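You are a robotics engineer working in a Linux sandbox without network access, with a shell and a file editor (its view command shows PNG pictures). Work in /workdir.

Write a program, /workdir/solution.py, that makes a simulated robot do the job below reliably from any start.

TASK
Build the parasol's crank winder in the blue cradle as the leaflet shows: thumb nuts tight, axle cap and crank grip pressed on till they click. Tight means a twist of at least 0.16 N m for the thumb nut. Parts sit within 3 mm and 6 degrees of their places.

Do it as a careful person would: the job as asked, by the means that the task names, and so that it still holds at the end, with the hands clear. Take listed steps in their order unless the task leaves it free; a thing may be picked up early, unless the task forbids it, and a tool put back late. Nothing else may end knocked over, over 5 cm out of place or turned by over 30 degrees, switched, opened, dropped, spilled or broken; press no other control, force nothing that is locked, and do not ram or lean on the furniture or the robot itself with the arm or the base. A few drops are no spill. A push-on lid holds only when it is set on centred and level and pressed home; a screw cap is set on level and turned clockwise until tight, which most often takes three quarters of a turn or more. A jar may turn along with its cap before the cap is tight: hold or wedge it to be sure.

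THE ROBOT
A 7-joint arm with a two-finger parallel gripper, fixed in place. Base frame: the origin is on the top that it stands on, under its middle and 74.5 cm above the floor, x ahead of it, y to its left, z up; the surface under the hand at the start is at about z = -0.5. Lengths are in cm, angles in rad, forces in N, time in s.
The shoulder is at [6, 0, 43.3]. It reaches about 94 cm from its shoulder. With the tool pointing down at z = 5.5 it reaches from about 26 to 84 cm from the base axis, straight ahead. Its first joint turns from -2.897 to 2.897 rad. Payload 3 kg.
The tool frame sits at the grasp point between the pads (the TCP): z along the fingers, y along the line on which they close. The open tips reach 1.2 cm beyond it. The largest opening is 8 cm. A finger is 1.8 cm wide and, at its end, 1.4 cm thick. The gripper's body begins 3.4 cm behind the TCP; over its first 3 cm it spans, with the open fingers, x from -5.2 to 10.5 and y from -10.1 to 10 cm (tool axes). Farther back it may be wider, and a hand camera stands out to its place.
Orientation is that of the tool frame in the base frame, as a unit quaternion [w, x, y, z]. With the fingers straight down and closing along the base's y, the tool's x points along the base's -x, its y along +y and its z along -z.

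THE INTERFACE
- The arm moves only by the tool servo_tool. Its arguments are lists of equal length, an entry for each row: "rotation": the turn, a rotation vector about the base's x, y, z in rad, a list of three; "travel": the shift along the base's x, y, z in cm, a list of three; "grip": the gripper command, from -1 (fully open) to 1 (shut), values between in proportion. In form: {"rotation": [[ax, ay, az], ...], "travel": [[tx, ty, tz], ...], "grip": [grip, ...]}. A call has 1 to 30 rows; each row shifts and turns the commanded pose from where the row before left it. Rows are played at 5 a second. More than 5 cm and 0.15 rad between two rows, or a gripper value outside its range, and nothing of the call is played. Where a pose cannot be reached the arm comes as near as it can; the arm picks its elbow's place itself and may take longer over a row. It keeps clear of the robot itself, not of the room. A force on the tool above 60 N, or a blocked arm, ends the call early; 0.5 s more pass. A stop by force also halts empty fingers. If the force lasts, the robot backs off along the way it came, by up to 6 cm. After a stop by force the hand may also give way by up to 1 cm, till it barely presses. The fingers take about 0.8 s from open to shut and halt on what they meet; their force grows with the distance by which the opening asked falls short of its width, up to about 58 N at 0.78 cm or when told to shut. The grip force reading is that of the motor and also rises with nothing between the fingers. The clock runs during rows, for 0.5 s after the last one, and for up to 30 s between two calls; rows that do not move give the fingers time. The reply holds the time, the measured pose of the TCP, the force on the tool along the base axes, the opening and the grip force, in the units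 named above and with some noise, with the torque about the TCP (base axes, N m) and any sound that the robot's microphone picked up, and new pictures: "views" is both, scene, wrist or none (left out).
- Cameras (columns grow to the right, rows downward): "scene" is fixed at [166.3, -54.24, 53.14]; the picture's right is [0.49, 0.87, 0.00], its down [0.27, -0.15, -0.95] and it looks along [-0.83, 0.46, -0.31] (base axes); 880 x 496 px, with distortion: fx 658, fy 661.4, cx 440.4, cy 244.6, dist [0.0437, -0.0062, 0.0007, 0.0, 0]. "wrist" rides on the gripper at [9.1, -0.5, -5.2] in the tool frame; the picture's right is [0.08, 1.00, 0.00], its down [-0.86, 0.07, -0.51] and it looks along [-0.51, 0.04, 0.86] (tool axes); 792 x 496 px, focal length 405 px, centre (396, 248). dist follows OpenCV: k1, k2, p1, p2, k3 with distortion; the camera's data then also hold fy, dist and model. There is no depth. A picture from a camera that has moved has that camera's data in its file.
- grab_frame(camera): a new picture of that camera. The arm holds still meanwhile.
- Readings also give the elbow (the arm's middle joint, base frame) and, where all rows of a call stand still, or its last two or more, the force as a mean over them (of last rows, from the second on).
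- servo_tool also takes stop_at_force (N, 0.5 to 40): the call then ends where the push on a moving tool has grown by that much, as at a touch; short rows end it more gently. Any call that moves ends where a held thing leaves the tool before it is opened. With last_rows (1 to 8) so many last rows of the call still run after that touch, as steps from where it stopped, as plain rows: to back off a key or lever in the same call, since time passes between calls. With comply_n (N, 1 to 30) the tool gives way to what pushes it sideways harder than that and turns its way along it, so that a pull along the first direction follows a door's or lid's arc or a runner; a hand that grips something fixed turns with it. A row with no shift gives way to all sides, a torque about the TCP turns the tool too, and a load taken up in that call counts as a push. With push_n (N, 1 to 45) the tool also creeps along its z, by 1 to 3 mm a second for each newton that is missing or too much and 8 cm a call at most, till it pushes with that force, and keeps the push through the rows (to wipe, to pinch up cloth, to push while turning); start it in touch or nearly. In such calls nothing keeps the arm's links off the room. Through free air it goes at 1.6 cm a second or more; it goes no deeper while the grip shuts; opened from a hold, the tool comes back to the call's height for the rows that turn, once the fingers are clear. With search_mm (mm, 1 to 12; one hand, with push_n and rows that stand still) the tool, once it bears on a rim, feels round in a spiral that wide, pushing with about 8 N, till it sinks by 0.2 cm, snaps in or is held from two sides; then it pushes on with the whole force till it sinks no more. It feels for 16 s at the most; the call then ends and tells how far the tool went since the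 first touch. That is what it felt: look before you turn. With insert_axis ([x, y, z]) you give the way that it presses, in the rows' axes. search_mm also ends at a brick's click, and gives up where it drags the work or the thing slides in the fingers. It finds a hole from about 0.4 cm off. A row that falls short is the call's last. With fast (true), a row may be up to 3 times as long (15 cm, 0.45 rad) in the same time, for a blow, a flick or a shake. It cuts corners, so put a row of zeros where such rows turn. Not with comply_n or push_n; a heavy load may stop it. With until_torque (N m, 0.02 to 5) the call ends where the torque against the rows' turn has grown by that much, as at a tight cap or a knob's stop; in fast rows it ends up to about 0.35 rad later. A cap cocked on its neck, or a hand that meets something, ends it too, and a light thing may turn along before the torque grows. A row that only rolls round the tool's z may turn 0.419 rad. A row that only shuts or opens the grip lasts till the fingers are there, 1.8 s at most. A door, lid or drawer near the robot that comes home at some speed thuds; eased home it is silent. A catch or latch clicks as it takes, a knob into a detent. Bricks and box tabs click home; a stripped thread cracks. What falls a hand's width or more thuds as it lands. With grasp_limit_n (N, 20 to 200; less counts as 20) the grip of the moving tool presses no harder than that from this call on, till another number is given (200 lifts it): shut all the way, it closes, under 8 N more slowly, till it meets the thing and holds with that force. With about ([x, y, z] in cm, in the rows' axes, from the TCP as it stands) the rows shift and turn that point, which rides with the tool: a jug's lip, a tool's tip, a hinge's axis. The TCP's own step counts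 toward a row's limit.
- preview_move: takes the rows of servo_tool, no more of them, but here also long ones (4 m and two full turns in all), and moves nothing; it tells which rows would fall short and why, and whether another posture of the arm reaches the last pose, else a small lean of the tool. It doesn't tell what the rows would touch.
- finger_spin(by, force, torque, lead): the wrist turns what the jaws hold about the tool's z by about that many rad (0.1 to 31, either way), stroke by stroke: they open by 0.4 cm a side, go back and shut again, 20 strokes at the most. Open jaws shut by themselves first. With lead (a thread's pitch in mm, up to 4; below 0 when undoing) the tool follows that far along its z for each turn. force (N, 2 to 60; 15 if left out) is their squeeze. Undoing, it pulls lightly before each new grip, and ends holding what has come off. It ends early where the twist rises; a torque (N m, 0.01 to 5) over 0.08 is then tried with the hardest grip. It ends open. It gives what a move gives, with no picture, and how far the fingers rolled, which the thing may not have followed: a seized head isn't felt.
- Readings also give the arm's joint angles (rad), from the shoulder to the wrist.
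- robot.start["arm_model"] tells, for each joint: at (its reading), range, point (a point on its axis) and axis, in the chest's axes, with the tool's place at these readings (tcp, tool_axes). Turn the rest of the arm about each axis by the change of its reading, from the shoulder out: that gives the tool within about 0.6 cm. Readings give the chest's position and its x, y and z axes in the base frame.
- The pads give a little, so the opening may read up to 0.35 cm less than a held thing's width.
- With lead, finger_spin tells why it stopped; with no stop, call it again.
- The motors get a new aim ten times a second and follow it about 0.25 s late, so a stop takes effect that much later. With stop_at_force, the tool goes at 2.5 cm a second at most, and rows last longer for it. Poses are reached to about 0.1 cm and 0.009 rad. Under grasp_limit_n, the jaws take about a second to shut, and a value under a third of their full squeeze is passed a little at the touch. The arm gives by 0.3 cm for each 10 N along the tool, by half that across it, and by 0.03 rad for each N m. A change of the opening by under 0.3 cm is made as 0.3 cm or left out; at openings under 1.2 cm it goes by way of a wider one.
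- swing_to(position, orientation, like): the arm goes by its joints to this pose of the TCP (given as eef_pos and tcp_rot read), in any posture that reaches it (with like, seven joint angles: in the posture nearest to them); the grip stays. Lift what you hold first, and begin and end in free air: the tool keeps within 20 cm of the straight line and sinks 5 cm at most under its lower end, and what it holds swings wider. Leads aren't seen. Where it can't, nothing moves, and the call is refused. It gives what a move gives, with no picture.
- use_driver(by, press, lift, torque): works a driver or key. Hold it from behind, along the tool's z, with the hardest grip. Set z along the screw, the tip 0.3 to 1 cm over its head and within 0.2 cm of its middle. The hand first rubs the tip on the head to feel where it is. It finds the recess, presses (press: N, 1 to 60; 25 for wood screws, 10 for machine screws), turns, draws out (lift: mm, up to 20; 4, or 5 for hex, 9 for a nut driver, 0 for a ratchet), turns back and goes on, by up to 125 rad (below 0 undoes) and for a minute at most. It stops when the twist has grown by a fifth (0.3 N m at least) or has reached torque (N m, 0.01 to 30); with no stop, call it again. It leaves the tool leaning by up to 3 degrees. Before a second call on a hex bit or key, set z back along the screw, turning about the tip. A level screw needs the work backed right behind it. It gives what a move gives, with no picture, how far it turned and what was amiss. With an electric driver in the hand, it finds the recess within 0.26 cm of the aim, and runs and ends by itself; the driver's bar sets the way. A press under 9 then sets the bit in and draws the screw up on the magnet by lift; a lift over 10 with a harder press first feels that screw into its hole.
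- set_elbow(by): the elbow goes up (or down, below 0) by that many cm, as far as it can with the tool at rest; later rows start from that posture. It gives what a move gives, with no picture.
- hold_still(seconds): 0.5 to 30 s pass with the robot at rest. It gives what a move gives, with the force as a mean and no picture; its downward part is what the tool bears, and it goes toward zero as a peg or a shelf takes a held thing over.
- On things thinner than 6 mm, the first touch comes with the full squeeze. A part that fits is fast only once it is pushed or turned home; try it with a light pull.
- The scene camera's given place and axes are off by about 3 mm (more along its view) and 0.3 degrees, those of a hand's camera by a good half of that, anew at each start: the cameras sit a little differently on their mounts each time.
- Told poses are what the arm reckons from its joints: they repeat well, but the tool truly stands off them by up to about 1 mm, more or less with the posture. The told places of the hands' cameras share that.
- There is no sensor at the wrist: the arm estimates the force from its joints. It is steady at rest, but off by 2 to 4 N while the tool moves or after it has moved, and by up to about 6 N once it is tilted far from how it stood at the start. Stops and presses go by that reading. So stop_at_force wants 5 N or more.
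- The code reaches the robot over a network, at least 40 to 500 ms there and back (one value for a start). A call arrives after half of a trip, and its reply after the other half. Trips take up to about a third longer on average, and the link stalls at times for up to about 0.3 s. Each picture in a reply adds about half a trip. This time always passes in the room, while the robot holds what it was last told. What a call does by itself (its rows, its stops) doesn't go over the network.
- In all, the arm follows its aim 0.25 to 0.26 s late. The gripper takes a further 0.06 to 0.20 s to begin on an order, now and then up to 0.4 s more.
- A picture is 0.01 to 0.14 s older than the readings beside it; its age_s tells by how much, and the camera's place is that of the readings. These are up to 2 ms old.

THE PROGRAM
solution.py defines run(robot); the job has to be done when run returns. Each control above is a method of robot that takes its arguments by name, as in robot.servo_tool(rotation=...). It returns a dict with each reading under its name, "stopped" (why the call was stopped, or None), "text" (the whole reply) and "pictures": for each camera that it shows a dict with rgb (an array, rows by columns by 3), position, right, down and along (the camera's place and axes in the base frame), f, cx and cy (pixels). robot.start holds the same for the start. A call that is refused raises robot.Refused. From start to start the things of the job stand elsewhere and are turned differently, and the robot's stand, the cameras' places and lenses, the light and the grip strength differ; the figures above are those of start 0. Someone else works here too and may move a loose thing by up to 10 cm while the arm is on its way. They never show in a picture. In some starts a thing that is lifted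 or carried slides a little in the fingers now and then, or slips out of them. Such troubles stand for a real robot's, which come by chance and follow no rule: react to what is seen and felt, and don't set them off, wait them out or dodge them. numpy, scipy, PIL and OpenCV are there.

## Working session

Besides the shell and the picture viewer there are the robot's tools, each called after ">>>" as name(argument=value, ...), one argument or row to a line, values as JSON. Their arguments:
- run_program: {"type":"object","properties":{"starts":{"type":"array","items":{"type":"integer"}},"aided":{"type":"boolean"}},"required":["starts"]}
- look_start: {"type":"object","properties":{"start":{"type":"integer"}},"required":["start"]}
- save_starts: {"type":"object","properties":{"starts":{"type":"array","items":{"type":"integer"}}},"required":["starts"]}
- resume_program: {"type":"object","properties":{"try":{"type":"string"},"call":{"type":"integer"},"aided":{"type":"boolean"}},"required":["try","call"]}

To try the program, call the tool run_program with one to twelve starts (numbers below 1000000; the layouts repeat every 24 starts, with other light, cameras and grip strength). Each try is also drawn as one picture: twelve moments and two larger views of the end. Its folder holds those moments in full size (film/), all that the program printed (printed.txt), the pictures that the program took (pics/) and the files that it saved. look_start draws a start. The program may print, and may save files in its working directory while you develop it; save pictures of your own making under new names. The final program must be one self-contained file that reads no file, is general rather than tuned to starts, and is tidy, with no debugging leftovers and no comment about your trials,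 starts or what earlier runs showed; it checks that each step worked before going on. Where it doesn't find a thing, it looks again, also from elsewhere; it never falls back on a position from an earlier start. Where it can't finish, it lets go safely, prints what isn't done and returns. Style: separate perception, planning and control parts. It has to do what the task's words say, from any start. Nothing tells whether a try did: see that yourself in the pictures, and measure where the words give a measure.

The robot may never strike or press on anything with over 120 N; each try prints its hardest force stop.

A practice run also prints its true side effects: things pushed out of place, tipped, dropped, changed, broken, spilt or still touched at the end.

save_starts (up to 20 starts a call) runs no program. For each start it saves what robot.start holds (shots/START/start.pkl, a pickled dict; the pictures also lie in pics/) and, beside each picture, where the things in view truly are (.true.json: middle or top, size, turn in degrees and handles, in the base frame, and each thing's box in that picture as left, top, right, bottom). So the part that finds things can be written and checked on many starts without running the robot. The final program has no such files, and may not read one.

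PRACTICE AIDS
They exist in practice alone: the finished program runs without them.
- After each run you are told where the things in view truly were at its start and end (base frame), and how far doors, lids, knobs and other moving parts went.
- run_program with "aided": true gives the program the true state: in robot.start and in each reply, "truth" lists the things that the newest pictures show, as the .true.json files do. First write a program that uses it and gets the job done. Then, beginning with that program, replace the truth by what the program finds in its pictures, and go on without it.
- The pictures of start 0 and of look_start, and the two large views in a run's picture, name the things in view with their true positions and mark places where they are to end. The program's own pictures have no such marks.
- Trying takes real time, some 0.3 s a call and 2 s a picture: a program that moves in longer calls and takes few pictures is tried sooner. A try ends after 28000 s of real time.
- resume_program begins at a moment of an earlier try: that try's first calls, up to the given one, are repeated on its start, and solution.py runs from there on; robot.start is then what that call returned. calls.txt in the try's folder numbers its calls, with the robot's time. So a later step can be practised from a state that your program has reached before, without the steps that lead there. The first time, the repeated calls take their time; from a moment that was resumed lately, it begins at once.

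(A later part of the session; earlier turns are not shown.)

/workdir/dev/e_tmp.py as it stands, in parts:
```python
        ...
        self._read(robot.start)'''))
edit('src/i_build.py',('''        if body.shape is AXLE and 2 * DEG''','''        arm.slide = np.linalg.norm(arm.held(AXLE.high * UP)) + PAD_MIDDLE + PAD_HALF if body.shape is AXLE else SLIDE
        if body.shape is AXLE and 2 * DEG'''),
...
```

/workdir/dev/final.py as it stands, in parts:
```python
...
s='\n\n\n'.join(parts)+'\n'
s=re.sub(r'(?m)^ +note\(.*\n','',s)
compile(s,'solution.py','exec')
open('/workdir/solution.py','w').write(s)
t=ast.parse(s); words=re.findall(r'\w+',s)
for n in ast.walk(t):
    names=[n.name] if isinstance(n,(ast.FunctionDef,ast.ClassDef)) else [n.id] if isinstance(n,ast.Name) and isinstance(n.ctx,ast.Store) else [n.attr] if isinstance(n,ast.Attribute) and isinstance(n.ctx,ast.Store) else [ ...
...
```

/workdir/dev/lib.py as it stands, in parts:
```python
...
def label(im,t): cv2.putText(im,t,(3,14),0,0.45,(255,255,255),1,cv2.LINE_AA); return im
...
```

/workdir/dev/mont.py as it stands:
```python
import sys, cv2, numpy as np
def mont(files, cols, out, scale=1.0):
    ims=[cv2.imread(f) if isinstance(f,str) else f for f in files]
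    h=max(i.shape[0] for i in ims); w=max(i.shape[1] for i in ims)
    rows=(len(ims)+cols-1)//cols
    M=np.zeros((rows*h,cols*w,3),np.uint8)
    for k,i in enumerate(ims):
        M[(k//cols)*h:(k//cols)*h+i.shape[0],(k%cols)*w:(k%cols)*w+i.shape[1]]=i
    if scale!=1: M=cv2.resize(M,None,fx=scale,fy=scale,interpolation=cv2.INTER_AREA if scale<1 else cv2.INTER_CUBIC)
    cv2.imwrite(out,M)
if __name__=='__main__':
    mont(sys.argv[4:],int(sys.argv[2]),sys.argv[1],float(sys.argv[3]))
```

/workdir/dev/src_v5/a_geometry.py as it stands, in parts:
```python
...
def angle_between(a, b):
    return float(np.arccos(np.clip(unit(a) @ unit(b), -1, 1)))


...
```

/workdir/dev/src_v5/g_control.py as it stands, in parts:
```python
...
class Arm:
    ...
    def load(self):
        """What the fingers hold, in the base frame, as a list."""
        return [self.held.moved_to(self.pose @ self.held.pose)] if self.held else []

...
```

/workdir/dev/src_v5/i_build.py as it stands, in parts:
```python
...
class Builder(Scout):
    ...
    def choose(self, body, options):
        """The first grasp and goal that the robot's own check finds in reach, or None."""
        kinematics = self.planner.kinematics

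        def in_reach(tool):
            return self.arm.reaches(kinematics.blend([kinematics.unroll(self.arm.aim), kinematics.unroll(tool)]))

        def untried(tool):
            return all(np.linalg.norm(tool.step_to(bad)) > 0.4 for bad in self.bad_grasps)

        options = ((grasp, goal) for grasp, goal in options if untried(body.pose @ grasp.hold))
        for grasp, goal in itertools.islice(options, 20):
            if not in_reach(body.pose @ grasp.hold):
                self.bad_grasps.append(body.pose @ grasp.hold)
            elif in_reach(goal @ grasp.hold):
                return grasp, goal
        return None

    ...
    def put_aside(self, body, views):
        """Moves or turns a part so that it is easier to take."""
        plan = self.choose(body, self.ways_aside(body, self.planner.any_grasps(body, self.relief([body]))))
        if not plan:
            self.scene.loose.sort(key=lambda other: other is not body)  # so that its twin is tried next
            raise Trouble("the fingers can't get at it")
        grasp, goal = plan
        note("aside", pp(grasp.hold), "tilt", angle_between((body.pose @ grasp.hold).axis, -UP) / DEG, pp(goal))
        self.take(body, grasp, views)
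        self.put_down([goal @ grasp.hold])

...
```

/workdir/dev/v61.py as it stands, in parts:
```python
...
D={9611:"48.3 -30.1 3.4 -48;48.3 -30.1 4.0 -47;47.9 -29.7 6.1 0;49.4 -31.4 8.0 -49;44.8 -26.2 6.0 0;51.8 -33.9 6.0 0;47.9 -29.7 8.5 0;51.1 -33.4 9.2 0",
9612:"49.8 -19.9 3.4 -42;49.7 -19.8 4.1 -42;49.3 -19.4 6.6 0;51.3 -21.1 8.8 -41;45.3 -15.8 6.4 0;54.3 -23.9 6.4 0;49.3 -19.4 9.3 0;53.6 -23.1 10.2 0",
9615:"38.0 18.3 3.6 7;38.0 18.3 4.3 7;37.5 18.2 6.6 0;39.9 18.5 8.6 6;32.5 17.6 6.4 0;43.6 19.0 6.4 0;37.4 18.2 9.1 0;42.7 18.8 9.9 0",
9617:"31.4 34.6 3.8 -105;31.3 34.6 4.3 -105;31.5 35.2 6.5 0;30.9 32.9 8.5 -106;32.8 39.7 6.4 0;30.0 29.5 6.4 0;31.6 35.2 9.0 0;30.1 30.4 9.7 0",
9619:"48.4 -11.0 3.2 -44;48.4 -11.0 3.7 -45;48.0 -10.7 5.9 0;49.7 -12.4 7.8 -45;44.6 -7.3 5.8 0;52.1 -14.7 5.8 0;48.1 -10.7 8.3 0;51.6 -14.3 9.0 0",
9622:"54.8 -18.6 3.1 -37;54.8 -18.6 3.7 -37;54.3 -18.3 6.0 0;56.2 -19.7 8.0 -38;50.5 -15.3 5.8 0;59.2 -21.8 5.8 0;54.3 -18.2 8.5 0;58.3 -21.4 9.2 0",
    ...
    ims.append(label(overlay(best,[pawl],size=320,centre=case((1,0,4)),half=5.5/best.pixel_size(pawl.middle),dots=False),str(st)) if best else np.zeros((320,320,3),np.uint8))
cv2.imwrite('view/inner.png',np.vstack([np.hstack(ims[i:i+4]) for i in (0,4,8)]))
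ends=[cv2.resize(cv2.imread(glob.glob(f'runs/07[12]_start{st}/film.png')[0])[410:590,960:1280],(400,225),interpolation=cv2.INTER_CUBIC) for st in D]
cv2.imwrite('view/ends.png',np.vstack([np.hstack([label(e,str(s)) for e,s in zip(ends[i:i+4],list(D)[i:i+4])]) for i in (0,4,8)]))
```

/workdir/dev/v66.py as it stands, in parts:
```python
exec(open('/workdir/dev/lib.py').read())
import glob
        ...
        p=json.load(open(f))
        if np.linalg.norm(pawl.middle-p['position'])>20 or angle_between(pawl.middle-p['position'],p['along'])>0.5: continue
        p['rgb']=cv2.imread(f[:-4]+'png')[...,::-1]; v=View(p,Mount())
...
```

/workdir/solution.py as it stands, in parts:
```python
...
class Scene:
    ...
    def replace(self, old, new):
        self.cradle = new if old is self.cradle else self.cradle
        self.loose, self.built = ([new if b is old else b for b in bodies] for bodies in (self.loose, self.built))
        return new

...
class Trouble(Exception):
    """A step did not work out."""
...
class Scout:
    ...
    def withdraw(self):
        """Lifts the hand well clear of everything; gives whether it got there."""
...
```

```bash
cd /workdir && python3 - <<'E'
p='src/i_build.py'; s=open(p).read()
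a='''        options = ((grasp, goal) for grasp, goal in options if untried(body.pose @ grasp.hold))
'''
b='''        if self.arm.twisted:  # that check goes by the present posture
            self.withdraw()
'''+a
assert s.count(a)==1; s=s.replace(a,b)
a='''            raise Trouble("the fingers can't get at it")
'''
b='''            self.bad_grasps.clear()
'''+a
assert s.count(a)==1; s=s.replace(a,b)
open(p,'w').write(s)
E
python3 dev/final.py && cp solution.py dev/final_v6.py && diff dev/final_v5.py solution.py
```

```text
unused local ignored {'shape'}
2316 lines; long: [] []
1990a1991,1992
>         if self.arm.twisted:  # that check goes by the present posture
>             self.withdraw()
2060a2063
>             self.bad_grasps.clear()
```

>>> run_program(
  starts=[12015,14415,14400,14402,14408,14414],
)

```text
start 12015: the program ran to its end; ended at 1093 s after 703 calls; force stops 0; side effects: none; picture: runs/080_start12015/film.png
truly, at the start (base frame, cm): green winder case middle [2.4, 34.3, 2.8], turned -152.0 degrees; brass bush middle [47.1, 8.5, 0.3], turned 3.0 degrees; hex axle middle [53.8, 20.6, 4.1], turned -72.0 degrees; cord spool middle [40.6, 0.4, 0.4], turned -151.0 degrees; ratchet wheel middle [58.4, 14.1, 0.2], turned -13.0 degrees; red pawl middle [28.8, -1.1, 0.1], turned 158.0 degrees; green hood middle [59.8, 35.1, 2.0], turned 10.0 degrees; brass bush middle [27.7, 9.9, 0.3], turned 26.0 degrees; crank arm middle [65.7, 9.7, 1.0], turned -15.0 degrees; thumb nut middle [72.1, 45.2, 0.2], turned -92.0 degrees; thumb nut middle [54.6, 9.8, 0.2], turned 105.0 degrees; red axle cap middle [23.1, 29.6, 0.3], turned 127.0 degrees; crank grip middle [43.3, 32.3, 0.7], turned 108.0 degrees; wooden axle block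 middle [53.8, 20.6, 0.9], turned 5.0 degrees
truly, at the end (base frame, cm): green winder case middle [38.0, 18.3, 3.6], turned 7.0 degrees; brass bush middle [37.3, 18.2, 6.6], turned 9.0 degrees; green hood middle [37.9, 18.2, 4.3], turned 7.0 degrees; crank arm middle [39.8, 18.5, 8.6], turned 8.0 degrees; thumb nut middle [43.5, 19.0, 6.4], turned -82.0 degrees; thumb nut middle [32.4, 17.5, 6.4], turned -150.0 degrees; red axle cap middle [37.3, 18.2, 9.1], turned 140.0 degrees; crank grip middle [42.6, 18.9, 9.9], turned -30.0 degrees; wooden axle block middle [53.8, 20.6, 0.9], turned 5.0 degrees; leaflet middle [36.6, 47.0, 12.6], turned 12.0 degrees
first thumb nut: it is tight, at 0.39 N m
second thumb nut: it is tight, at 0.24 N m
axle cap: it has clicked
crank grip: it has clicked
The winder is built.

start 14415: the program ran to its end; ended at 1144 s after 766 calls; force stops 0; side effects: none; picture: runs/080_start14415/film.png
truly, at the start (base frame, cm): green winder case middle [2.4, 34.3, 2.8], turned -152.0 degrees; brass bush middle [47.1, 8.5, 0.3], turned 3.0 degrees; hex axle middle [53.8, 20.6, 4.1], turned -72.0 degrees; cord spool middle [40.6, 0.4, 0.4], turned -151.0 degrees; ratchet wheel middle [58.4, 14.1, 0.2], turned -13.0 degrees; red pawl middle [28.8, -1.1, 0.1], turned 158.0 degrees; green hood middle [59.8, 35.1, 2.0], turned 10.0 degrees; brass bush middle [27.7, 9.9, 0.3], turned 26.0 degrees; crank arm middle [65.7, 9.7, 1.0], turned -15.0 degrees; thumb nut middle [72.1, 45.2, 0.2], turned -92.0 degrees; thumb nut middle [54.6, 9.8, 0.2], turned 105.0 degrees; red axle cap middle [23.1, 29.6, 0.3], turned 127.0 degrees; crank grip middle [43.3, 32.3, 0.7], turned 108.0 degrees; wooden axle block middle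 [53.8, 20.6, 0.9], turned 5.0 degrees
truly, at the end (base frame, cm): green winder case middle [38.0, 18.3, 3.6], turned 8.0 degrees; green hood middle [37.9, 18.2, 4.3], turned 8.0 degrees; brass bush middle [37.4, 18.1, 6.6], turned 65.0 degrees; crank arm middle [39.9, 18.5, 8.6], turned 8.0 degrees; thumb nut middle [32.5, 17.5, 6.4], turned 51.0 degrees; thumb nut middle [43.6, 19.0, 6.4], turned 24.0 degrees; red axle cap middle [37.4, 18.2, 9.1], turned 112.0 degrees; crank grip middle [42.6, 18.9, 9.9], turned -26.0 degrees; wooden axle block middle [53.8, 20.6, 0.9], turned 5.0 degrees; leaflet middle [36.6, 47.0, 12.6], turned 12.0 degrees
first thumb nut: it is tight, at 0.40 N m
second thumb nut: it is tight, at 0.24 N m
axle cap: it has clicked
crank grip: it has clicked
The winder is built.

start 14400: the program ran to its end; ended at 1082 s after 718 calls; force stops 0; side effects: none; picture: runs/080_start14400/film.png
truly, at the start (base frame, cm): green winder case middle [85.3, -0.9, 2.8], turned -65.0 degrees; brass bush middle [34.5, 18.6, 0.2], turned 53.0 degrees; hex axle middle [75.0, 16.3, 4.0], turned -59.0 degrees; cord spool middle [51.2, 1.6, 0.3], turned 104.0 degrees; ratchet wheel middle [39.9, 28.4, 0.1], turned 32.0 degrees; red pawl middle [37.5, 9.7, 0.0], turned 21.0 degrees; green hood middle [58.5, 25.3, 1.9], turned 148.0 degrees; brass bush middle [31.0, 37.0, 0.2], turned 158.0 degrees; crank arm middle [63.5, -0.2, 0.9], turned -163.0 degrees; thumb nut middle [70.4, 0.4, 0.1], turned -105.0 degrees; thumb nut middle [85.8, 24.0, 0.1], turned 89.0 degrees; red axle cap middle [56.1, 0.4, 0.2], turned -128.0 degrees; crank grip middle [45.6, 17.3, 0.6], turned -98.0 degrees
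truly, at the end (base frame, cm): green winder case middle [57.7, 12.3, 3.6], turned -3.0 degrees; green hood middle [57.6, 12.3, 4.2], turned -3.0 degrees; brass bush middle [57.0, 12.3, 6.5], turned 158.0 degrees; crank arm middle [59.4, 12.2, 8.6], turned -3.0 degrees; thumb nut middle [63.3, 12.0, 6.4], turned -58.0 degrees; thumb nut middle [52.1, 12.6, 6.4], turned -76.0 degrees; red axle cap middle [56.9, 12.3, 9.1], turned -139.0 degrees; crank grip middle [62.3, 12.0, 9.8], turned -70.0 degrees; wooden axle block middle [75.0, 16.3, 0.8], turned -28.0 degrees; leaflet middle [60.9, 42.5, 12.1], turned -2.0 degrees
lower bush: it slipped out of the fingers
first thumb nut: it is tight, at 0.42 N m
second thumb nut: it is tight, at 0.53 N m
axle cap: it has clicked
crank grip: it has clicked
The winder is built.

start 14402: the program ran to its end; ended at 1062 s after 704 calls; force stops 0; side effects: none; picture: runs/080_start14402/film.png
truly, at the start (base frame, cm): green winder case middle [4.3, -31.2, 2.6], turned 19.0 degrees; brass bush middle [33.1, -42.8, 0.0], turned 83.0 degrees; hex axle middle [14.4, -64.9, 3.8], turned -177.0 degrees; cord spool middle [37.6, -29.1, 0.1], turned 128.0 degrees; ratchet wheel middle [29.6, -50.3, 0.0], turned 85.0 degrees; red pawl middle [6.1, -48.4, -0.2], turned -68.0 degrees; green hood middle [18.5, -80.4, 1.8], turned -111.0 degrees; brass bush middle [29.0, -61.2, 0.0], turned -109.0 degrees; crank arm middle [-2.9, -62.3, 0.7], turned -94.0 degrees; thumb nut middle [30.3, -55.2, 0.0], turned 102.0 degrees; thumb nut middle [18.5, -24.3, 0.0], turned -132.0 degrees; red axle cap middle [6.2, -38.0, 0.1], turned 145.0 degrees; crank grip middle [27.6, -45.9, 0.4], turned -130.0 degrees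; leaflet middle [47.7, -56.9, 13.2], turned -98.0 degrees; wooden axle block middle [14.4, -64.9, 0.6], turned -113.0 degrees
truly, at the end (base frame, cm): green winder case middle [18.1, -47.1, 3.4], turned -99.0 degrees; brass bush middle [18.3, -46.4, 6.4], turned -18.0 degrees; green hood middle [18.3, -47.0, 4.0], turned -99.0 degrees; crank arm middle [17.9, -48.9, 8.4], turned -100.0 degrees; thumb nut middle [19.0, -41.5, 6.2], turned -66.0 degrees; thumb nut middle [17.3, -52.7, 6.2], turned 7.0 degrees; red axle cap middle [18.4, -46.4, 8.9], turned 48.0 degrees; crank grip middle [17.4, -51.7, 9.7], turned -152.0 degrees; wooden axle block middle [14.4, -64.9, 0.6], turned -113.0 degrees; leaflet middle [47.7, -56.9, 13.2], turned -98.0 degrees
first thumb nut: it slipped out of the fingers
first thumb nut: it is tight, at 0.37 N m
second thumb nut: it is tight, at 0.25 N m
axle cap: it has clicked
crank grip: it has clicked
The winder is built.

start 14408: the program ran to its end; ended at 1230 s after 734 calls; force stops 0; side effects: none; picture: runs/080_start14408/film.png
truly, at the start (base frame, cm): green winder case middle [69.0, 29.8, 3.0], turned 134.0 degrees; brass bush middle [58.0, 57.6, 0.4], turned 64.0 degrees; hex axle middle [43.0, 10.6, 4.2], turned 3.0 degrees; cord spool middle [40.6, 37.0, 0.5], turned -60.0 degrees; ratchet wheel middle [57.8, 46.5, 0.4], turned -36.0 degrees; red pawl middle [22.5, 4.2, 0.3], turned -126.0 degrees; green hood middle [48.3, -4.1, 2.2], turned -35.0 degrees; brass bush middle [74.6, 41.2, 0.4], turned 26.0 degrees; crank arm middle [57.8, 14.0, 1.1], turned -62.0 degrees; thumb nut middle [32.5, 18.7, 0.4], turned -125.0 degrees; thumb nut middle [40.8, 18.7, 0.4], turned -103.0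 degrees; red axle cap middle [76.8, 44.7, 0.5], turned 138.0 degrees; crank grip middle [68.7, 51.1, 0.8], turned 150.0 degrees; wooden axle block middle [43.0, 10.6, 1.0], turned -139.0 degrees
truly, at the end (base frame, cm): green winder case middle [50.3, 26.7, 3.8], turned -135.0 degrees; green hood middle [50.4, 26.7, 4.4], turned -135.0 degrees; brass bush middle [50.9, 27.1, 6.7], turned -112.0 degrees; crank arm middle [49.0, 25.4, 8.8], turned -137.0 degrees; thumb nut middle [46.3, 22.7, 6.6], turned -31.0 degrees; thumb nut middle [54.3, 30.7, 6.6], turned 31.0 degrees; red axle cap middle [50.9, 27.1, 9.3], turned -165.0 degrees; crank grip middle [47.0, 23.5, 10.0], turned -66.0 degrees; wooden axle block middle [43.0, 10.6, 1.0], turned -139.0 degrees; leaflet middle [77.6, 10.7, 13.1], turned -134.0 degrees
first thumb nut: it is tight, at 0.37 N m
second thumb nut: it is tight, at 0.31 N m
axle cap: it has clicked
crank grip: it has clicked
The winder is built.

start 14414: the program ran to its end; ended at 1472 s after 877 calls; force stops 0; side effects: none; picture: runs/080_start14414/film.png
truly, at the start (base frame, cm): green winder case middle [32.2, -28.7, 3.3], turned -175.0 degrees; brass bush middle [25.3, -21.2, 0.6], turned 32.0 degrees; hex axle middle [45.0, -51.4, 4.6], turned -53.0 degrees; cord spool middle [14.0, -22.2, 0.7], turned -18.0 degrees; ratchet wheel middle [17.0, -29.0, 0.6], turned -128.0 degrees; red pawl middle [35.5, -59.2, 0.4], turned -49.0 degrees; green hood middle [40.9, -70.3, 2.4], turned -38.0 degrees; brass bush middle [24.2, -36.6, 0.6], turned -46.0 degrees; crank arm middle [33.8, -78.1, 1.3], turned -107.0 degrees; thumb nut middle [20.9, -48.6, 0.6], turned -177.0 degrees; thumb nut middle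 [42.8, -42.7, 0.6], turned 153.0 degrees; red axle cap middle [6.6, -30.2, 0.7], turned 160.0 degrees; crank grip middle [16.9, -35.9, 1.0], turned -58.0 degrees
truly, at the end (base frame, cm): green winder case middle [29.4, -47.0, 4.1], turned -78.0 degrees; green hood middle [29.4, -46.9, 4.8], turned -79.0 degrees; brass bush middle [29.2, -46.3, 7.3], turned -92.0 degrees; crank arm middle [29.8, -48.9, 9.4], turned -78.0 degrees; thumb nut middle [30.6, -52.8, 7.1], turned 56.0 degrees; thumb nut middle [28.2, -41.2, 7.1], turned 22.0 degrees; red axle cap middle [29.2, -46.3, 9.9], turned 78.0 degrees; crank grip middle [30.4, -51.8, 10.8], turned -147.0 degrees; wooden axle block middle [45.0, -51.4, 1.2], turned -91.0 degrees
lower bush: it slipped out of the fingers
lower bush: it slipped out of the fingers
first thumb nut: it is tight, at 0.52 N m
second thumb nut: it is tight, at 0.32 N m
crank arm: the fingers did not get a proper hold
crank arm: it is not where it was seen
axle cap: it has clicked
crank grip: it has clicked
The winder is built.
```

>>> run_program(
  starts=[14403,14404,14406,14407,14413,14420],
)

```text
start 14403: the program ran to its end; ended at 981 s after 629 calls; force stops 0; side effects: none; picture: runs/081_start14403/film.png
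truly, at the start (base frame, cm): green winder case middle [41.9, -18.9, 2.8], turned 141.0 degrees; brass bush middle [51.3, 42.5, 0.2], turned 44.0 degrees; hex axle middle [44.7, 0.4, 4.0], turned 67.0 degrees; cord spool middle [24.0, 13.4, 0.3], turned 167.0 degrees; ratchet wheel middle [62.2, 44.8, 0.2], turned -62.0 degrees; red pawl middle [37.4, 34.9, 0.1], turned 14.0 degrees; green hood middle [74.0, 43.6, 2.0], turned -174.0 degrees; brass bush middle [56.4, 17.3, 0.2], turned 122.0 degrees; crank arm middle [32.9, 30.7, 0.9], turned 36.0 degrees; thumb nut middle [40.6, 45.7, 0.2], turned -96.0 degrees; thumb nut middle [27.7, 22.3, 0.2], turned -150.0 degrees; red axle cap middle [65.2, 33.9, 0.3], turned -76.0 degrees; crank grip middle [49.5, 35.7, 0.6], turned -161.0 degrees; wooden axle block middle [44.7, 0.4, 0.8], turned -139.0 degrees; leaflet middle [71.1, 2.9, 13.8], turned -126.0 degrees
truly, at the end (base frame, cm): green winder case middle [47.0, 20.5, 3.6], turned -126.0 degrees; green hood middle [47.1, 20.6, 4.2], turned -126.0 degrees; brass bush middle [47.5, 21.1, 6.5], turned 2.0 degrees; crank arm middle [46.1, 19.1, 8.6], turned -127.0 degrees; thumb nut middle [50.4, 25.0, 6.4], turned -102.0 degrees; thumb nut middle [43.7, 16.0, 6.4], turned 61.0 degrees; red axle cap middle [47.5, 21.1, 9.1], turned 149.0 degrees; crank grip middle [44.4, 16.8, 9.8], turned -58.0 degrees; wooden axle block middle [44.6, 0.4, 0.8], turned -139.0 degrees; leaflet middle [71.1, 2.9, 13.8], turned -126.0 degrees
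hood: a move ended early (out of reach)
first thumb nut: it is tight, at 0.35 N m
second thumb nut: it is tight, at 0.44 N m
axle cap: it has clicked
crank grip: it has clicked
The winder is built.

start 14404: the program ran to its end; ended at 1069 s after 707 calls; force stops 0; side effects: none; picture: runs/081_start14404/film.png
truly, at the start (base frame, cm): green winder case middle [62.9, 9.4, 2.6], turned 66.0 degrees; brass bush middle [33.3, 33.8, -0.2], turned -86.0 degrees; hex axle middle [61.0, 37.6, 3.9], turned -25.0 degrees; cord spool middle [41.7, 38.3, -0.1], turned -42.0 degrees; ratchet wheel middle [11.3, 26.2, -0.2], turned 137.0 degrees; red pawl middle [53.3, 7.0, -0.3], turned -176.0 degrees; green hood middle [34.6, 5.3, 1.7], turned -69.0 degrees; brass bush middle [52.6, 38.4, -0.2], turned 64.0 degrees; crank arm middle [44.2, 30.2, 0.6], turned -178.0 degrees; thumb nut middle [61.5, 27.9, -0.2], turned -79.0 degrees; thumb nut middle [18.9, 29.2, -0.2], turned 55.0 degrees; red axle cap middle [65.2, -3.0, -0.1], turned 82.0 degrees; crank grip middle [73.4, 36.8, 0.3], turned -48.0 degrees; wooden axle block middle [61.1, 37.6, 0.5], turned 3.0 degrees
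truly, at the end (base frame, cm): green winder case middle [47.2, 22.3, 3.4], turned 2.0 degrees; green hood middle [47.1, 22.2, 4.1], turned 2.0 degrees; brass bush middle [46.4, 22.2, 6.6], turned 67.0 degrees; crank arm middle [49.1, 22.3, 8.7], turned 3.0 degrees; thumb nut middle [53.1, 22.5, 6.4], turned -22.0 degrees; thumb nut middle [41.2, 22.1, 6.4], turned 121.0 degrees; red axle cap middle [46.4, 22.1, 9.3], turned 92.0 degrees; crank grip middle [52.1, 22.4, 10.1], turned -50.0 degrees; wooden axle block middle [61.1, 37.6, 0.5], turned 3.0 degrees; leaflet middle [46.9, 53.1, 11.4], turned -1.0 degrees
spool: something has moved
first thumb nut: it is tight, at 0.37 N m
second thumb nut: it is tight, at 0.32 N m
axle cap: it has clicked
crank grip: it has clicked
The winder is built.

start 14406: the program ran to its end; ended at 1031 s after 711 calls; force stops 0; side effects: none; picture: runs/081_start14406/film.png
truly, at the start (base frame, cm): green winder case middle [15.7, 33.4, 2.4], turned 26.0 degrees; brass bush middle [40.3, 10.5, -0.2], turned -112.0 degrees; hex axle middle [66.2, 33.5, 3.7], turned 58.0 degrees; cord spool middle [38.4, 34.0, -0.1], turned 167.0 degrees; ratchet wheel middle [37.4, 0.8, -0.2], turned -125.0 degrees; red pawl middle [59.4, 12.8, -0.3], turned 165.0 degrees; green hood middle [84.3, 19.3, 1.6], turned -179.0 degrees; brass bush middle [71.5, 13.3, -0.2], turned -167.0 degrees; crank arm middle [52.8, 16.3, 0.5], turned -4.0 degrees; thumb nut middle [32.2, 23.2, -0.2], turned 129.0 degrees; thumb nut middle [66.3, 25.5, -0.2], turned 28.0 degrees; red axle cap middle [21.2, 9.6, -0.1], turned -7.0 degrees; crank grip middle [52.2, 34.7, 0.2], turned -27.0 degrees
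truly, at the end (base frame, cm): green winder case middle [49.7, 25.3, 3.2], turned 2.0 degrees; brass bush middle [49.0, 25.3, 6.2], turned -115.0 degrees; green hood middle [49.6, 25.3, 3.8], turned 1.0 degrees; crank arm middle [51.5, 25.4, 8.2], turned 2.0 degrees; thumb nut middle [55.3, 25.5, 6.0], turned 122.0 degrees; thumb nut middle [44.1, 25.2, 6.0], turned 29.0 degrees; red axle cap middle [49.1, 25.3, 8.7], turned 107.0 degrees; crank grip middle [54.4, 25.5, 9.5], turned -65.0 degrees; wooden axle block middle [66.2, 33.5, 0.4], turned 2.0 degrees; leaflet middle [50.2, 55.7, 13.0], turned 3.0 degrees
spool: it slipped out of the fingers
first thumb nut: it is tight, at 0.28 N m
second thumb nut: it is tight, at 0.34 N m
axle cap: it has clicked
crank grip: it has clicked
The winder is built.

start 14407: the program ran to its end; ended at 1672 s after 983 calls; force stops 0; side effects: none; picture: runs/081_start14407/film.png
truly, at the start (base frame, cm): green winder case middle [37.1, 4.9, 3.4], turned 147.0 degrees; brass bush middle [11.1, 32.0, 0.6], turned -11.0 degrees; hex axle middle [34.8, 54.9, 4.7], turned 173.0 degrees; cord spool middle [36.5, 17.8, 0.8], turned -12.0 degrees; ratchet wheel middle [22.3, 17.3, 0.6], turned -53.0 degrees; red pawl middle [36.3, 63.5, 0.5], turned -100.0 degrees; green hood middle [24.0, 76.6, 2.5], turned 171.0 degrees; brass bush middle [14.6, 37.9, 0.6], turned 131.0 degrees; crank arm middle [62.2, 47.2, 1.4], turned -61.0 degrees; thumb nut middle [51.1, 55.2, 0.6], turned -76.0 degrees; thumb nut middle [20.0, 42.5, 0.6], turned 67.0 degrees; red axle cap middle [20.0, 25.8, 0.7], turned 166.0 degrees; crank grip middle [42.5, 47.7, 1.1], turned -134.0 degrees; leaflet middle [5.5, 50.4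, 13.5], turned 61.0 degrees
truly, at the end (base frame, cm): green winder case middle [30.4, 35.6, 4.2], turned 56.0 degrees; hex axle middle [30.0, 35.1, 5.8], turned 176.0 degrees; cord spool middle [30.0, 35.1, 3.7], turned -4.0 degrees; ratchet wheel middle [13.8, 19.6, 0.6], turned -56.0 degrees; red pawl middle [36.3, 63.5, 0.5], turned -100.0 degrees; green hood middle [24.0, 76.6, 2.5], turned 171.0 degrees; brass bush middle [14.6, 37.9, 0.6], turned 131.0 degrees; crank arm middle [62.2, 47.2, 1.4], turned -61.0 degrees; thumb nut middle [51.1, 55.2, 0.6], turned -76.0 degrees; thumb nut middle [20.0, 42.5, 0.6], turned 67.0 degrees; crank grip middle [42.5, 47.7, 1.1], turned -134.0 degrees
ratchet wheel: the fingers did not get a proper hold
ratchet wheel: it is not where it was seen
ratchet wheel: it was not found
ratchet wheel: the fingers can't get at it
ratchet wheel: it is not where it was seen
ratchet wheel: it was not found
ratchet wheel: it was not found
ratchet wheel: it is not where it was seen
ratchet wheel: it was not found
ratchet wheel: the fingers can't get at it
ratchet wheel: it is not where it was seen
ratchet wheel: it was not found
ratchet wheel: it was not found
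ratchet wheel: it was not found
Stopped: gave up on the ratchet wheel. Not fitted: ['ratchet wheel', 'pawl', 'hood', 'first thumb nut', 'second thumb nut', 'upper bush', 'crank arm', 'axle cap', 'crank grip']

start 14413: the program ran to its end; ended at 1126 s after 731 calls; force stops 0; side effects: none; picture: runs/081_start14413/film.png
truly, at the start (base frame, cm): green winder case middle [77.2, 22.0, 3.3], turned 103.0 degrees; brass bush middle [42.4, 36.8, 0.6], turned 34.0 degrees; hex axle middle [58.3, 31.6, 4.7], turned -154.0 degrees; cord spool middle [11.3, 37.6, 0.7], turned -26.0 degrees; ratchet wheel middle [35.6, 8.2, 0.5], turned -167.0 degrees; red pawl middle [44.0, 3.2, 0.4], turned 4.0 degrees; green hood middle [22.6, 28.7, 2.5], turned 104.0 degrees; brass bush middle [54.6, 15.2, 0.6], turned -48.0 degrees; crank arm middle [49.6, 11.0, 1.3], turned 38.0 degrees; thumb nut middle [30.3, 17.1, 0.5], turned 179.0 degrees; thumb nut middle [45.2, 32.3, 0.5], turned 8.0 degrees; red axle cap middle [19.4, 10.8, 0.6], turned 46.0 degrees; crank grip middle [71.4, 42.2, 1.0], turned 138.0 degrees; leaflet middle [37.6, 51.4, 13.7], turned 7.0 degrees; wooden axle block middle [58.3, 31.6, 1.2], turned 47.0 degrees
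truly, at the end (base frame, cm): green winder case middle [43.6, 22.0, 4.2], turned 7.0 degrees; brass bush middle [42.9, 22.0, 7.4], turned 38.0 degrees; green hood middle [43.5, 22.1, 4.8], turned 6.0 degrees; crank arm middle [45.6, 22.2, 9.6], turned 7.0 degrees; thumb nut middle [37.7, 21.3, 7.2], turned -25.0 degrees; thumb nut middle [49.6, 22.8, 7.2], turned 152.0 degrees; red axle cap middle [42.9, 22.0, 10.1], turned 0.0 degrees; crank grip middle [48.6, 22.6, 10.9], turned 30.0 degrees; wooden axle block middle [58.3, 31.5, 1.2], turned 47.0 degrees; leaflet middle [37.6, 51.4, 13.7], turned 7.0 degrees
hood: something has moved
first thumb nut: it is tight, at 0.46 N m
second thumb nut: it is tight, at 0.37 N m
axle cap: it has clicked
crank grip: it has clicked
The winder is built.

start 14420: the program ran to its end; ended at 1127 s after 718 calls; force stops 0; side effects: none; picture: runs/081_start14420/film.png
truly, at the start (base frame, cm): green winder case middle [36.9, -12.6, 3.2], turned -124.0 degrees; brass bush middle [65.2, 13.9, 0.5], turned -57.0 degrees; hex axle middle [56.2, 4.7, 4.6], turned 119.0 degrees; cord spool middle [34.0, 29.1, 0.6], turned 151.0 degrees; ratchet wheel middle [65.0, 21.6, 0.5], turned 45.0 degrees; red pawl middle [63.3, 40.1, 0.4], turned -106.0 degrees; green hood middle [83.5, 36.0, 2.4], turned 38.0 degrees; brass bush middle [48.1, 31.8, 0.5], turned 65.0 degrees; crank arm middle [45.4, -0.2, 1.3], turned -157.0 degrees; thumb nut middle [36.7, 21.9, 0.5], turned 8.0 degrees; thumb nut middle [43.1, 23.9, 0.5], turned -8.0 degrees; red axle cap middle [54.4, 41.6, 0.6], turned 94.0 degrees; crank grip middle [33.1, 9.2, 0.9], turned 83.0 degrees; wooden axle block middle [56.2, 4.7, 1.2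], turned -116.0 degrees; leaflet middle [70.6, -2.4, 12.9], turned -136.0 degrees
truly, at the end (base frame, cm): green winder case middle [49.8, 19.4, 4.1], turned -134.0 degrees; brass bush middle [50.3, 19.9, 7.2], turned 171.0 degrees; green hood middle [49.8, 19.4, 4.7], turned -133.0 degrees; crank arm middle [48.4, 18.0, 9.4], turned -134.0 degrees; thumb nut middle [45.7, 15.1, 7.1], turned 116.0 degrees; thumb nut middle [53.9, 23.7, 7.1], turned 168.0 degrees; red axle cap middle [50.3, 19.9, 9.9], turned 44.0 degrees; crank grip middle [46.4, 15.8, 10.7], turned -52.0 degrees; wooden axle block middle [56.2, 4.7, 1.2], turned -116.0 degrees; leaflet middle [70.6, -2.4, 12.9], turned -136.0 degrees
lower bush: something near it has moved
first thumb nut: it is tight, at 0.26 N m
second thumb nut: it is tight, at 0.23 N m
axle cap: it has clicked
crank grip: it has clicked
The winder is built.
```

```bash
cd /workdir; python3 - <<'E'
import re
s=open('dev/v61.py').read()
new='''D={12015:"38.0 18.3 3.6 7;37.9 18.2 4.3 7;37.3 18.2 6.6 0;39.8 18.5 8.6 8;32.4 17.5 6.4 0;43.5 19.0 6.4 0;37.3 18.2 9.1 0;42.6 18.9 9.9 0",
14415:"38.0 18.3 3.6 8;37.9 18.2 4.3 8;37.4 18.1 6.6 0;39.9 18.5 8.6 8;32.5 17.5 6.4 0;43.6 19.0 6.4 0;37.4 18.2 9.1 0;42.6 18.9 9.9 0",
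14400:"57.7 12.3 3.6 -3;57.6 12.3 4.2 -3;57.0 12.3 6.5 0;59.4 12.2 8.6 -3;52.1 12.6 6.4 0;63.3 12.0 6.4 0;56.9 12.3 9.1 0;62.3 12.0 9.8 0",
14402:"18.1 -47.1 3.4 -99;18.3 -47.0 4.0 -99;18.3 -46.4 6.4 0;17.9 -48.9 8.4 -100;19.0 -41.5 6.2 0;17.3 -52.7 6.2 0;18.4 -46.4 8.9 0;17.4 -51.7 9.7 0",
14408:"50.3 26.7 3.8 -135;50.4 26.7 4.4 -135;50.9 27.1 6.7 0;49.0 25.4 8.8 -137;54.3 30.7 6.6 0;46.3 22.7 6.6 0;50.9 27.1 9.3 0;47.0 23.5 10.0 0",
14414:"29.4 -47.0 4.1 -78;29.4 -46.9 4.8 -79;29.2 -46.3 7.3 0;29.8 -48.9 9.4 -78;28.2 -41.2 7.1 0;30.6 -52.8 7.1 0;29.2 -46.3 9.9 0;30.4 -51.8 10.8 0",
14403:"47.0 20.5 3.6 -126;47.1 20.6 4.2 -126;47.5 21.1 6.5 0;46.1 19.1 8.6 -127;50.4 25.0 6.4 0;43.7 16.0 6.4 0;47.5 21.1 9.1 0;44.4 16.8 9.8 0",
14404:"47.2 22.3 3.4 2;47.1 22.2 4.1 2;46.4 22.2 6.6 0;49.1 22.3 8.7 3;41.2 22.1 6.4 0;53.1 22.5 6.4 0;46.4 22.1 9.3 0;52.1 22.4 10.1 0",
14406:"49.7 25.3 3.2 2;49.6 25.3 3.8 1;49.0 25.3 6.2 0;51.5 25.4 8.2 2;44.1 25.2 6.0 0;55.3 25.5 6.0 0;49.1 25.3 8.7 0;54.4 25.5 9.5 0",
14413:"43.6 22.0 4.2 7;43.5 22.1 4.8 6;42.9 22.0 7.4 0;45.6 22.2 9.6 7;37.7 21.3 7.2 0;49.6 22.8 7.2 0;42.9 22.0 10.1 0;48.6 22.6 10.9 0",
14420:"49.8 19.4 4.1 -134;49.8 19.4 4.7 -133;50.3 19.9 7.2 0;48.4 18.0 9.4 -134;53.9 23.7 7.1 0;45.7 15.1 7.1 0;50.3 19.9 9.9 0;46.4 15.8 10.7 0"}
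'''
s=re.sub(r'D=\{9611.*?"\}\n',lambda m:new,s,flags=re.S).replace('07[12]','08[01]')
s=s.replace("cv2.imwrite('view/inner.png'","ims.append(np.zeros((320,320,3),np.uint8)); D[14407]=0\ncv2.imwrite('view/inner7.png'").replace('view/ends.png','view/ends7.png')
open('dev/v68.py','w').write(s)
E
python3 dev/v68.py; OMP_NUM_THREADS=1 OPENBLAS_NUM_THREADS=1 timeout 450 python3 dev/v62.py 080 081
```

```text
12015 mm off: [1.7, 1.2, 0.9, 1.2, 0.6, 1.5, 1.1] deg 0.0 1.0
14415 mm off: [1.7, 1.3, 1.9, 0.5, 1.0, 1.1, 1.2] deg 0.0 0.0
14400 mm off: [1.0, 1.2, 0.6, 0.1, 0.1, 2.3, 2.1] deg 0.0 0.0
14402 mm off: [2.2, 1.5, 1.4, 0.4, 0.9, 2.4, 1.5] deg 0.0 -1.0
14408 mm off: [1.0, 1.8, 1.1, 0.6, 0.6, 2.1, 2.1] deg 0.0 -2.0
14414 mm off: [1.2, 1.3, 1.1, 0.5, 0.5, 1.4, 0.9] deg -1.0 0.0
14403 mm off: [1.4, 1.9, 1.3, 1.1, 0.3, 2.2, 2.3] deg 0.0 -1.0
14404 mm off: [1.5, 1.9, 1.2, 0.4, 0.7, 2.8, 1.4] deg 0.0 1.0
14406 mm off: [1.0, 1.0, 1.1, 1.1, 0.4, 0.7, 1.7] deg -1.0 0.0
14413 mm off: [1.5, 1.0, 1.5, 0.7, 0.8, 1.5, 2.0] deg -1.0 0.0
14420 mm off: [0.4, 0.8, 1.6, 0.5, 0.5, 0.9, 2.3] deg 1.0 0.0
start  case xy | hood xy | cap xy | grip xyz norm | crank norm droop swing | support
12015 -0.5 0.1 -0.9 -0.2 -0.7 0.1 1.0 0.6 -1.7 2.1 1.0 4.3 0.7 0.7 0.6
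14400 0.6 0.3 -0.9 -0.4 -1.9 -0.5 -0.0 -0.6 -1.2 1.3 1.7 1.4 -1.0 0.6 0.6
14402 -0.1 0.0 -0.7 1.2 -1.6 1.8 0.4 -0.2 -1.2 1.3 2.5 4.0 -1.3 0.6 0.6
14408 -0.7 -0.3 -0.6 1.0 -0.9 1.1 0.6 -0.8 -1.8 2.0 1.1 1.5 -0.6 0.6 0.7
14414 0.3 0.4 -1.4 -0.6 -1.5 -0.5 0.1 -0.3 -1.3 1.3 1.0 3.1 0.1 0.6 0.7
14415 0.5 0.0 -1.2 -0.5 -0.7 -0.5 0.6 0.6 -1.6 1.8 1.1 3.5 0.8 0.6 0.5
14403 -0.7 0.2 -0.8 0.3 -2.1 0.5 -0.8 0.3 -1.5 1.7 2.0 2.9 -0.4 0.6 0.6
14404 -0.8 -0.6 -0.5 -1.2 -1.4 -1.6 0.8 -0.3 -1.5 1.7 2.2 1.0 0.3 0.5 0.5
14406 0.3 0.4 -0.9 -0.5 -0.8 -0.1 0.7 0.4 -1.6 1.8 1.2 3.1 0.9 0.7 0.6
14413 -0.0 -0.2 -0.9 0.4 -0.9 0.2 0.4 -0.4 -1.2 1.3 1.5 3.2 0.1 0.7 0.7
14420 -0.2 0.5 -0.1 -0.3 -0.8 0.2 0.9 0.1 -1.8 2.0 2.2 4.8 0.8 0.7 0.6
mean [-0.1  0.1 -0.8 -0.1 -1.2  0.1  0.4 -0.1 -1.5  1.7  1.6  3.   0.   0.6  0.6]
sd [0.5 0.3 0.3 0.7 0.5 0.9 0.5 0.5 0.2 0.3 0.5 1.2 0.7 0.  0.1]
grip x,z ~ hood x [0.53 0.85] [-0.26 -1.7 ]
```

```bash
cd /workdir && cat > dev/v69.py <<'E'
exec(open('/workdir/dev/lib.py').read())
import glob
fs=sorted(glob.glob('runs/081_start14407/pics/*_wrist.json'),key=lambda f:int(f.split('/')[-1].split('_')[0]))
old,new=[],[]
for f in fs:
    p=json.load(open(f)); e,a=np.array(p['position']),np.array(p['along'])
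    for L,t in ((old,(22.3,17.3,.6)),(new,(13.8,19.6,.6))):
        if np.linalg.norm(t-e)<24 and angle_between(t-e,a)<0.35: L.append((f,round(float(np.linalg.norm(t-e)),1)))
print([(f.split('/')[-1][:4],d) for f,d in old]); print([(f.split('/')[-1][:4],d) for f,d in new])
k=int(np.argmin([d for _,d in old])); i=fs.index(old[k][0])
pick=[fs[i],fs[i+1],fs[i+2],new[-1][0] if new else fs[i+3]]
ims=[label(cv2.resize(cv2.imread(f[:-4]+'png'),(560,350)),f.split('/')[-1][:4]) for f in pick]
cv2.imwrite('view/nook14407.png',np.vstack([np.hstack(ims[:2]),np.hstack(ims[2:])]))
E
python3 dev/v69.py
```

```text
[('278_', 15.2), ('290_', 13.2), ('299_', 15.4)]
[('299_', 21.1)]
```

View /workdir/view/nook14407.png

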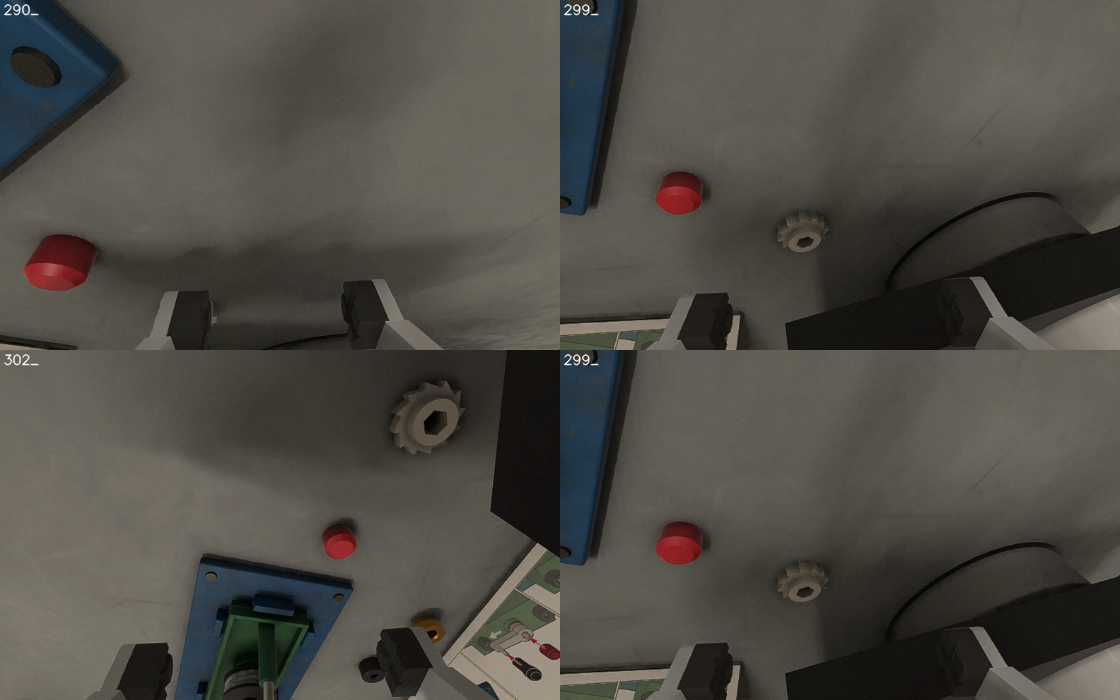

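View /workdir/view/inner7.png

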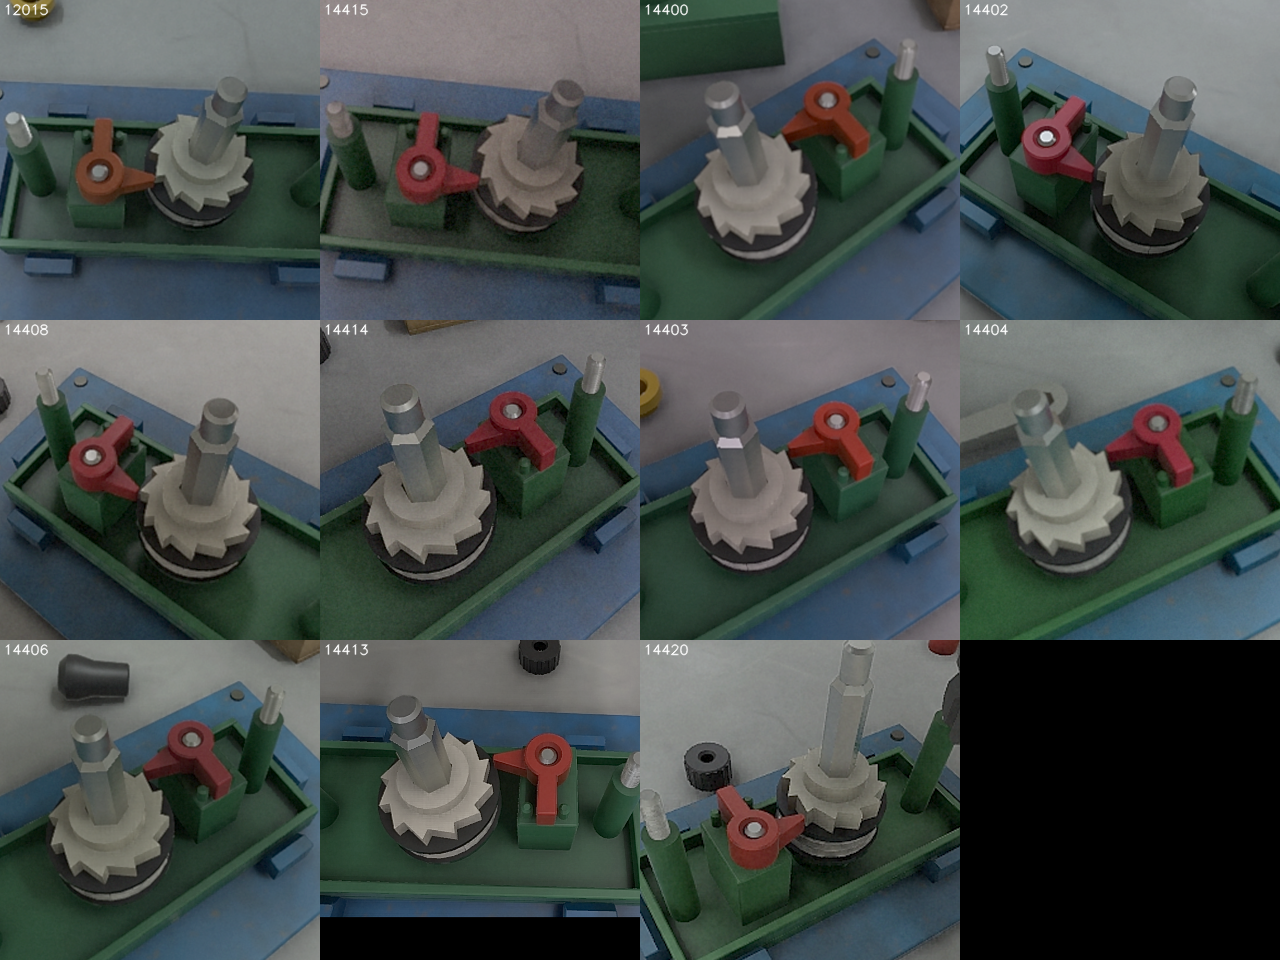

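View /workdir/view/ends7.png

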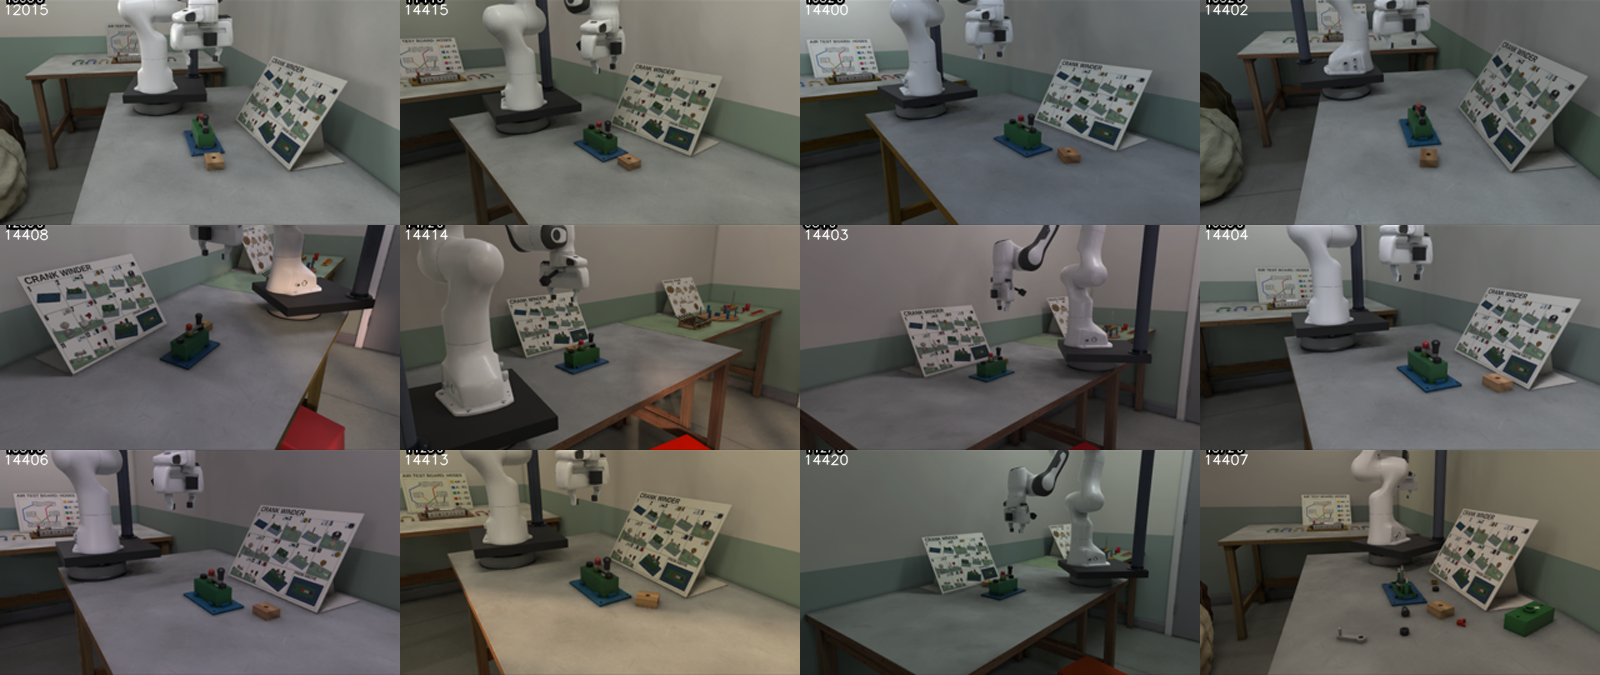

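```bash
cd /workdir && cmp solution.py dev/final_v6.py && cmp solution.py runs/081_start14420/solution.py && python3 -m py_compile solution.py && echo "final file is the one tested"; grep -c -E "open\(|np\.load|pickle|imread|imwrite|truth|note\(|dump\(|TODO|debug" solution.py; cat runs/08[01]_*/printed.txt | grep -c slipped; grep -l slipped runs/08[01]_*/printed.txt | wc -l; grep -h -o "at [0-9.]* N m" runs/08[01]_*/printed.txt | sort | sed -n '1p;$p'
```

```text
final file is the one tested
0
5
4
at 0.23 N m
at 0.53 N m
```

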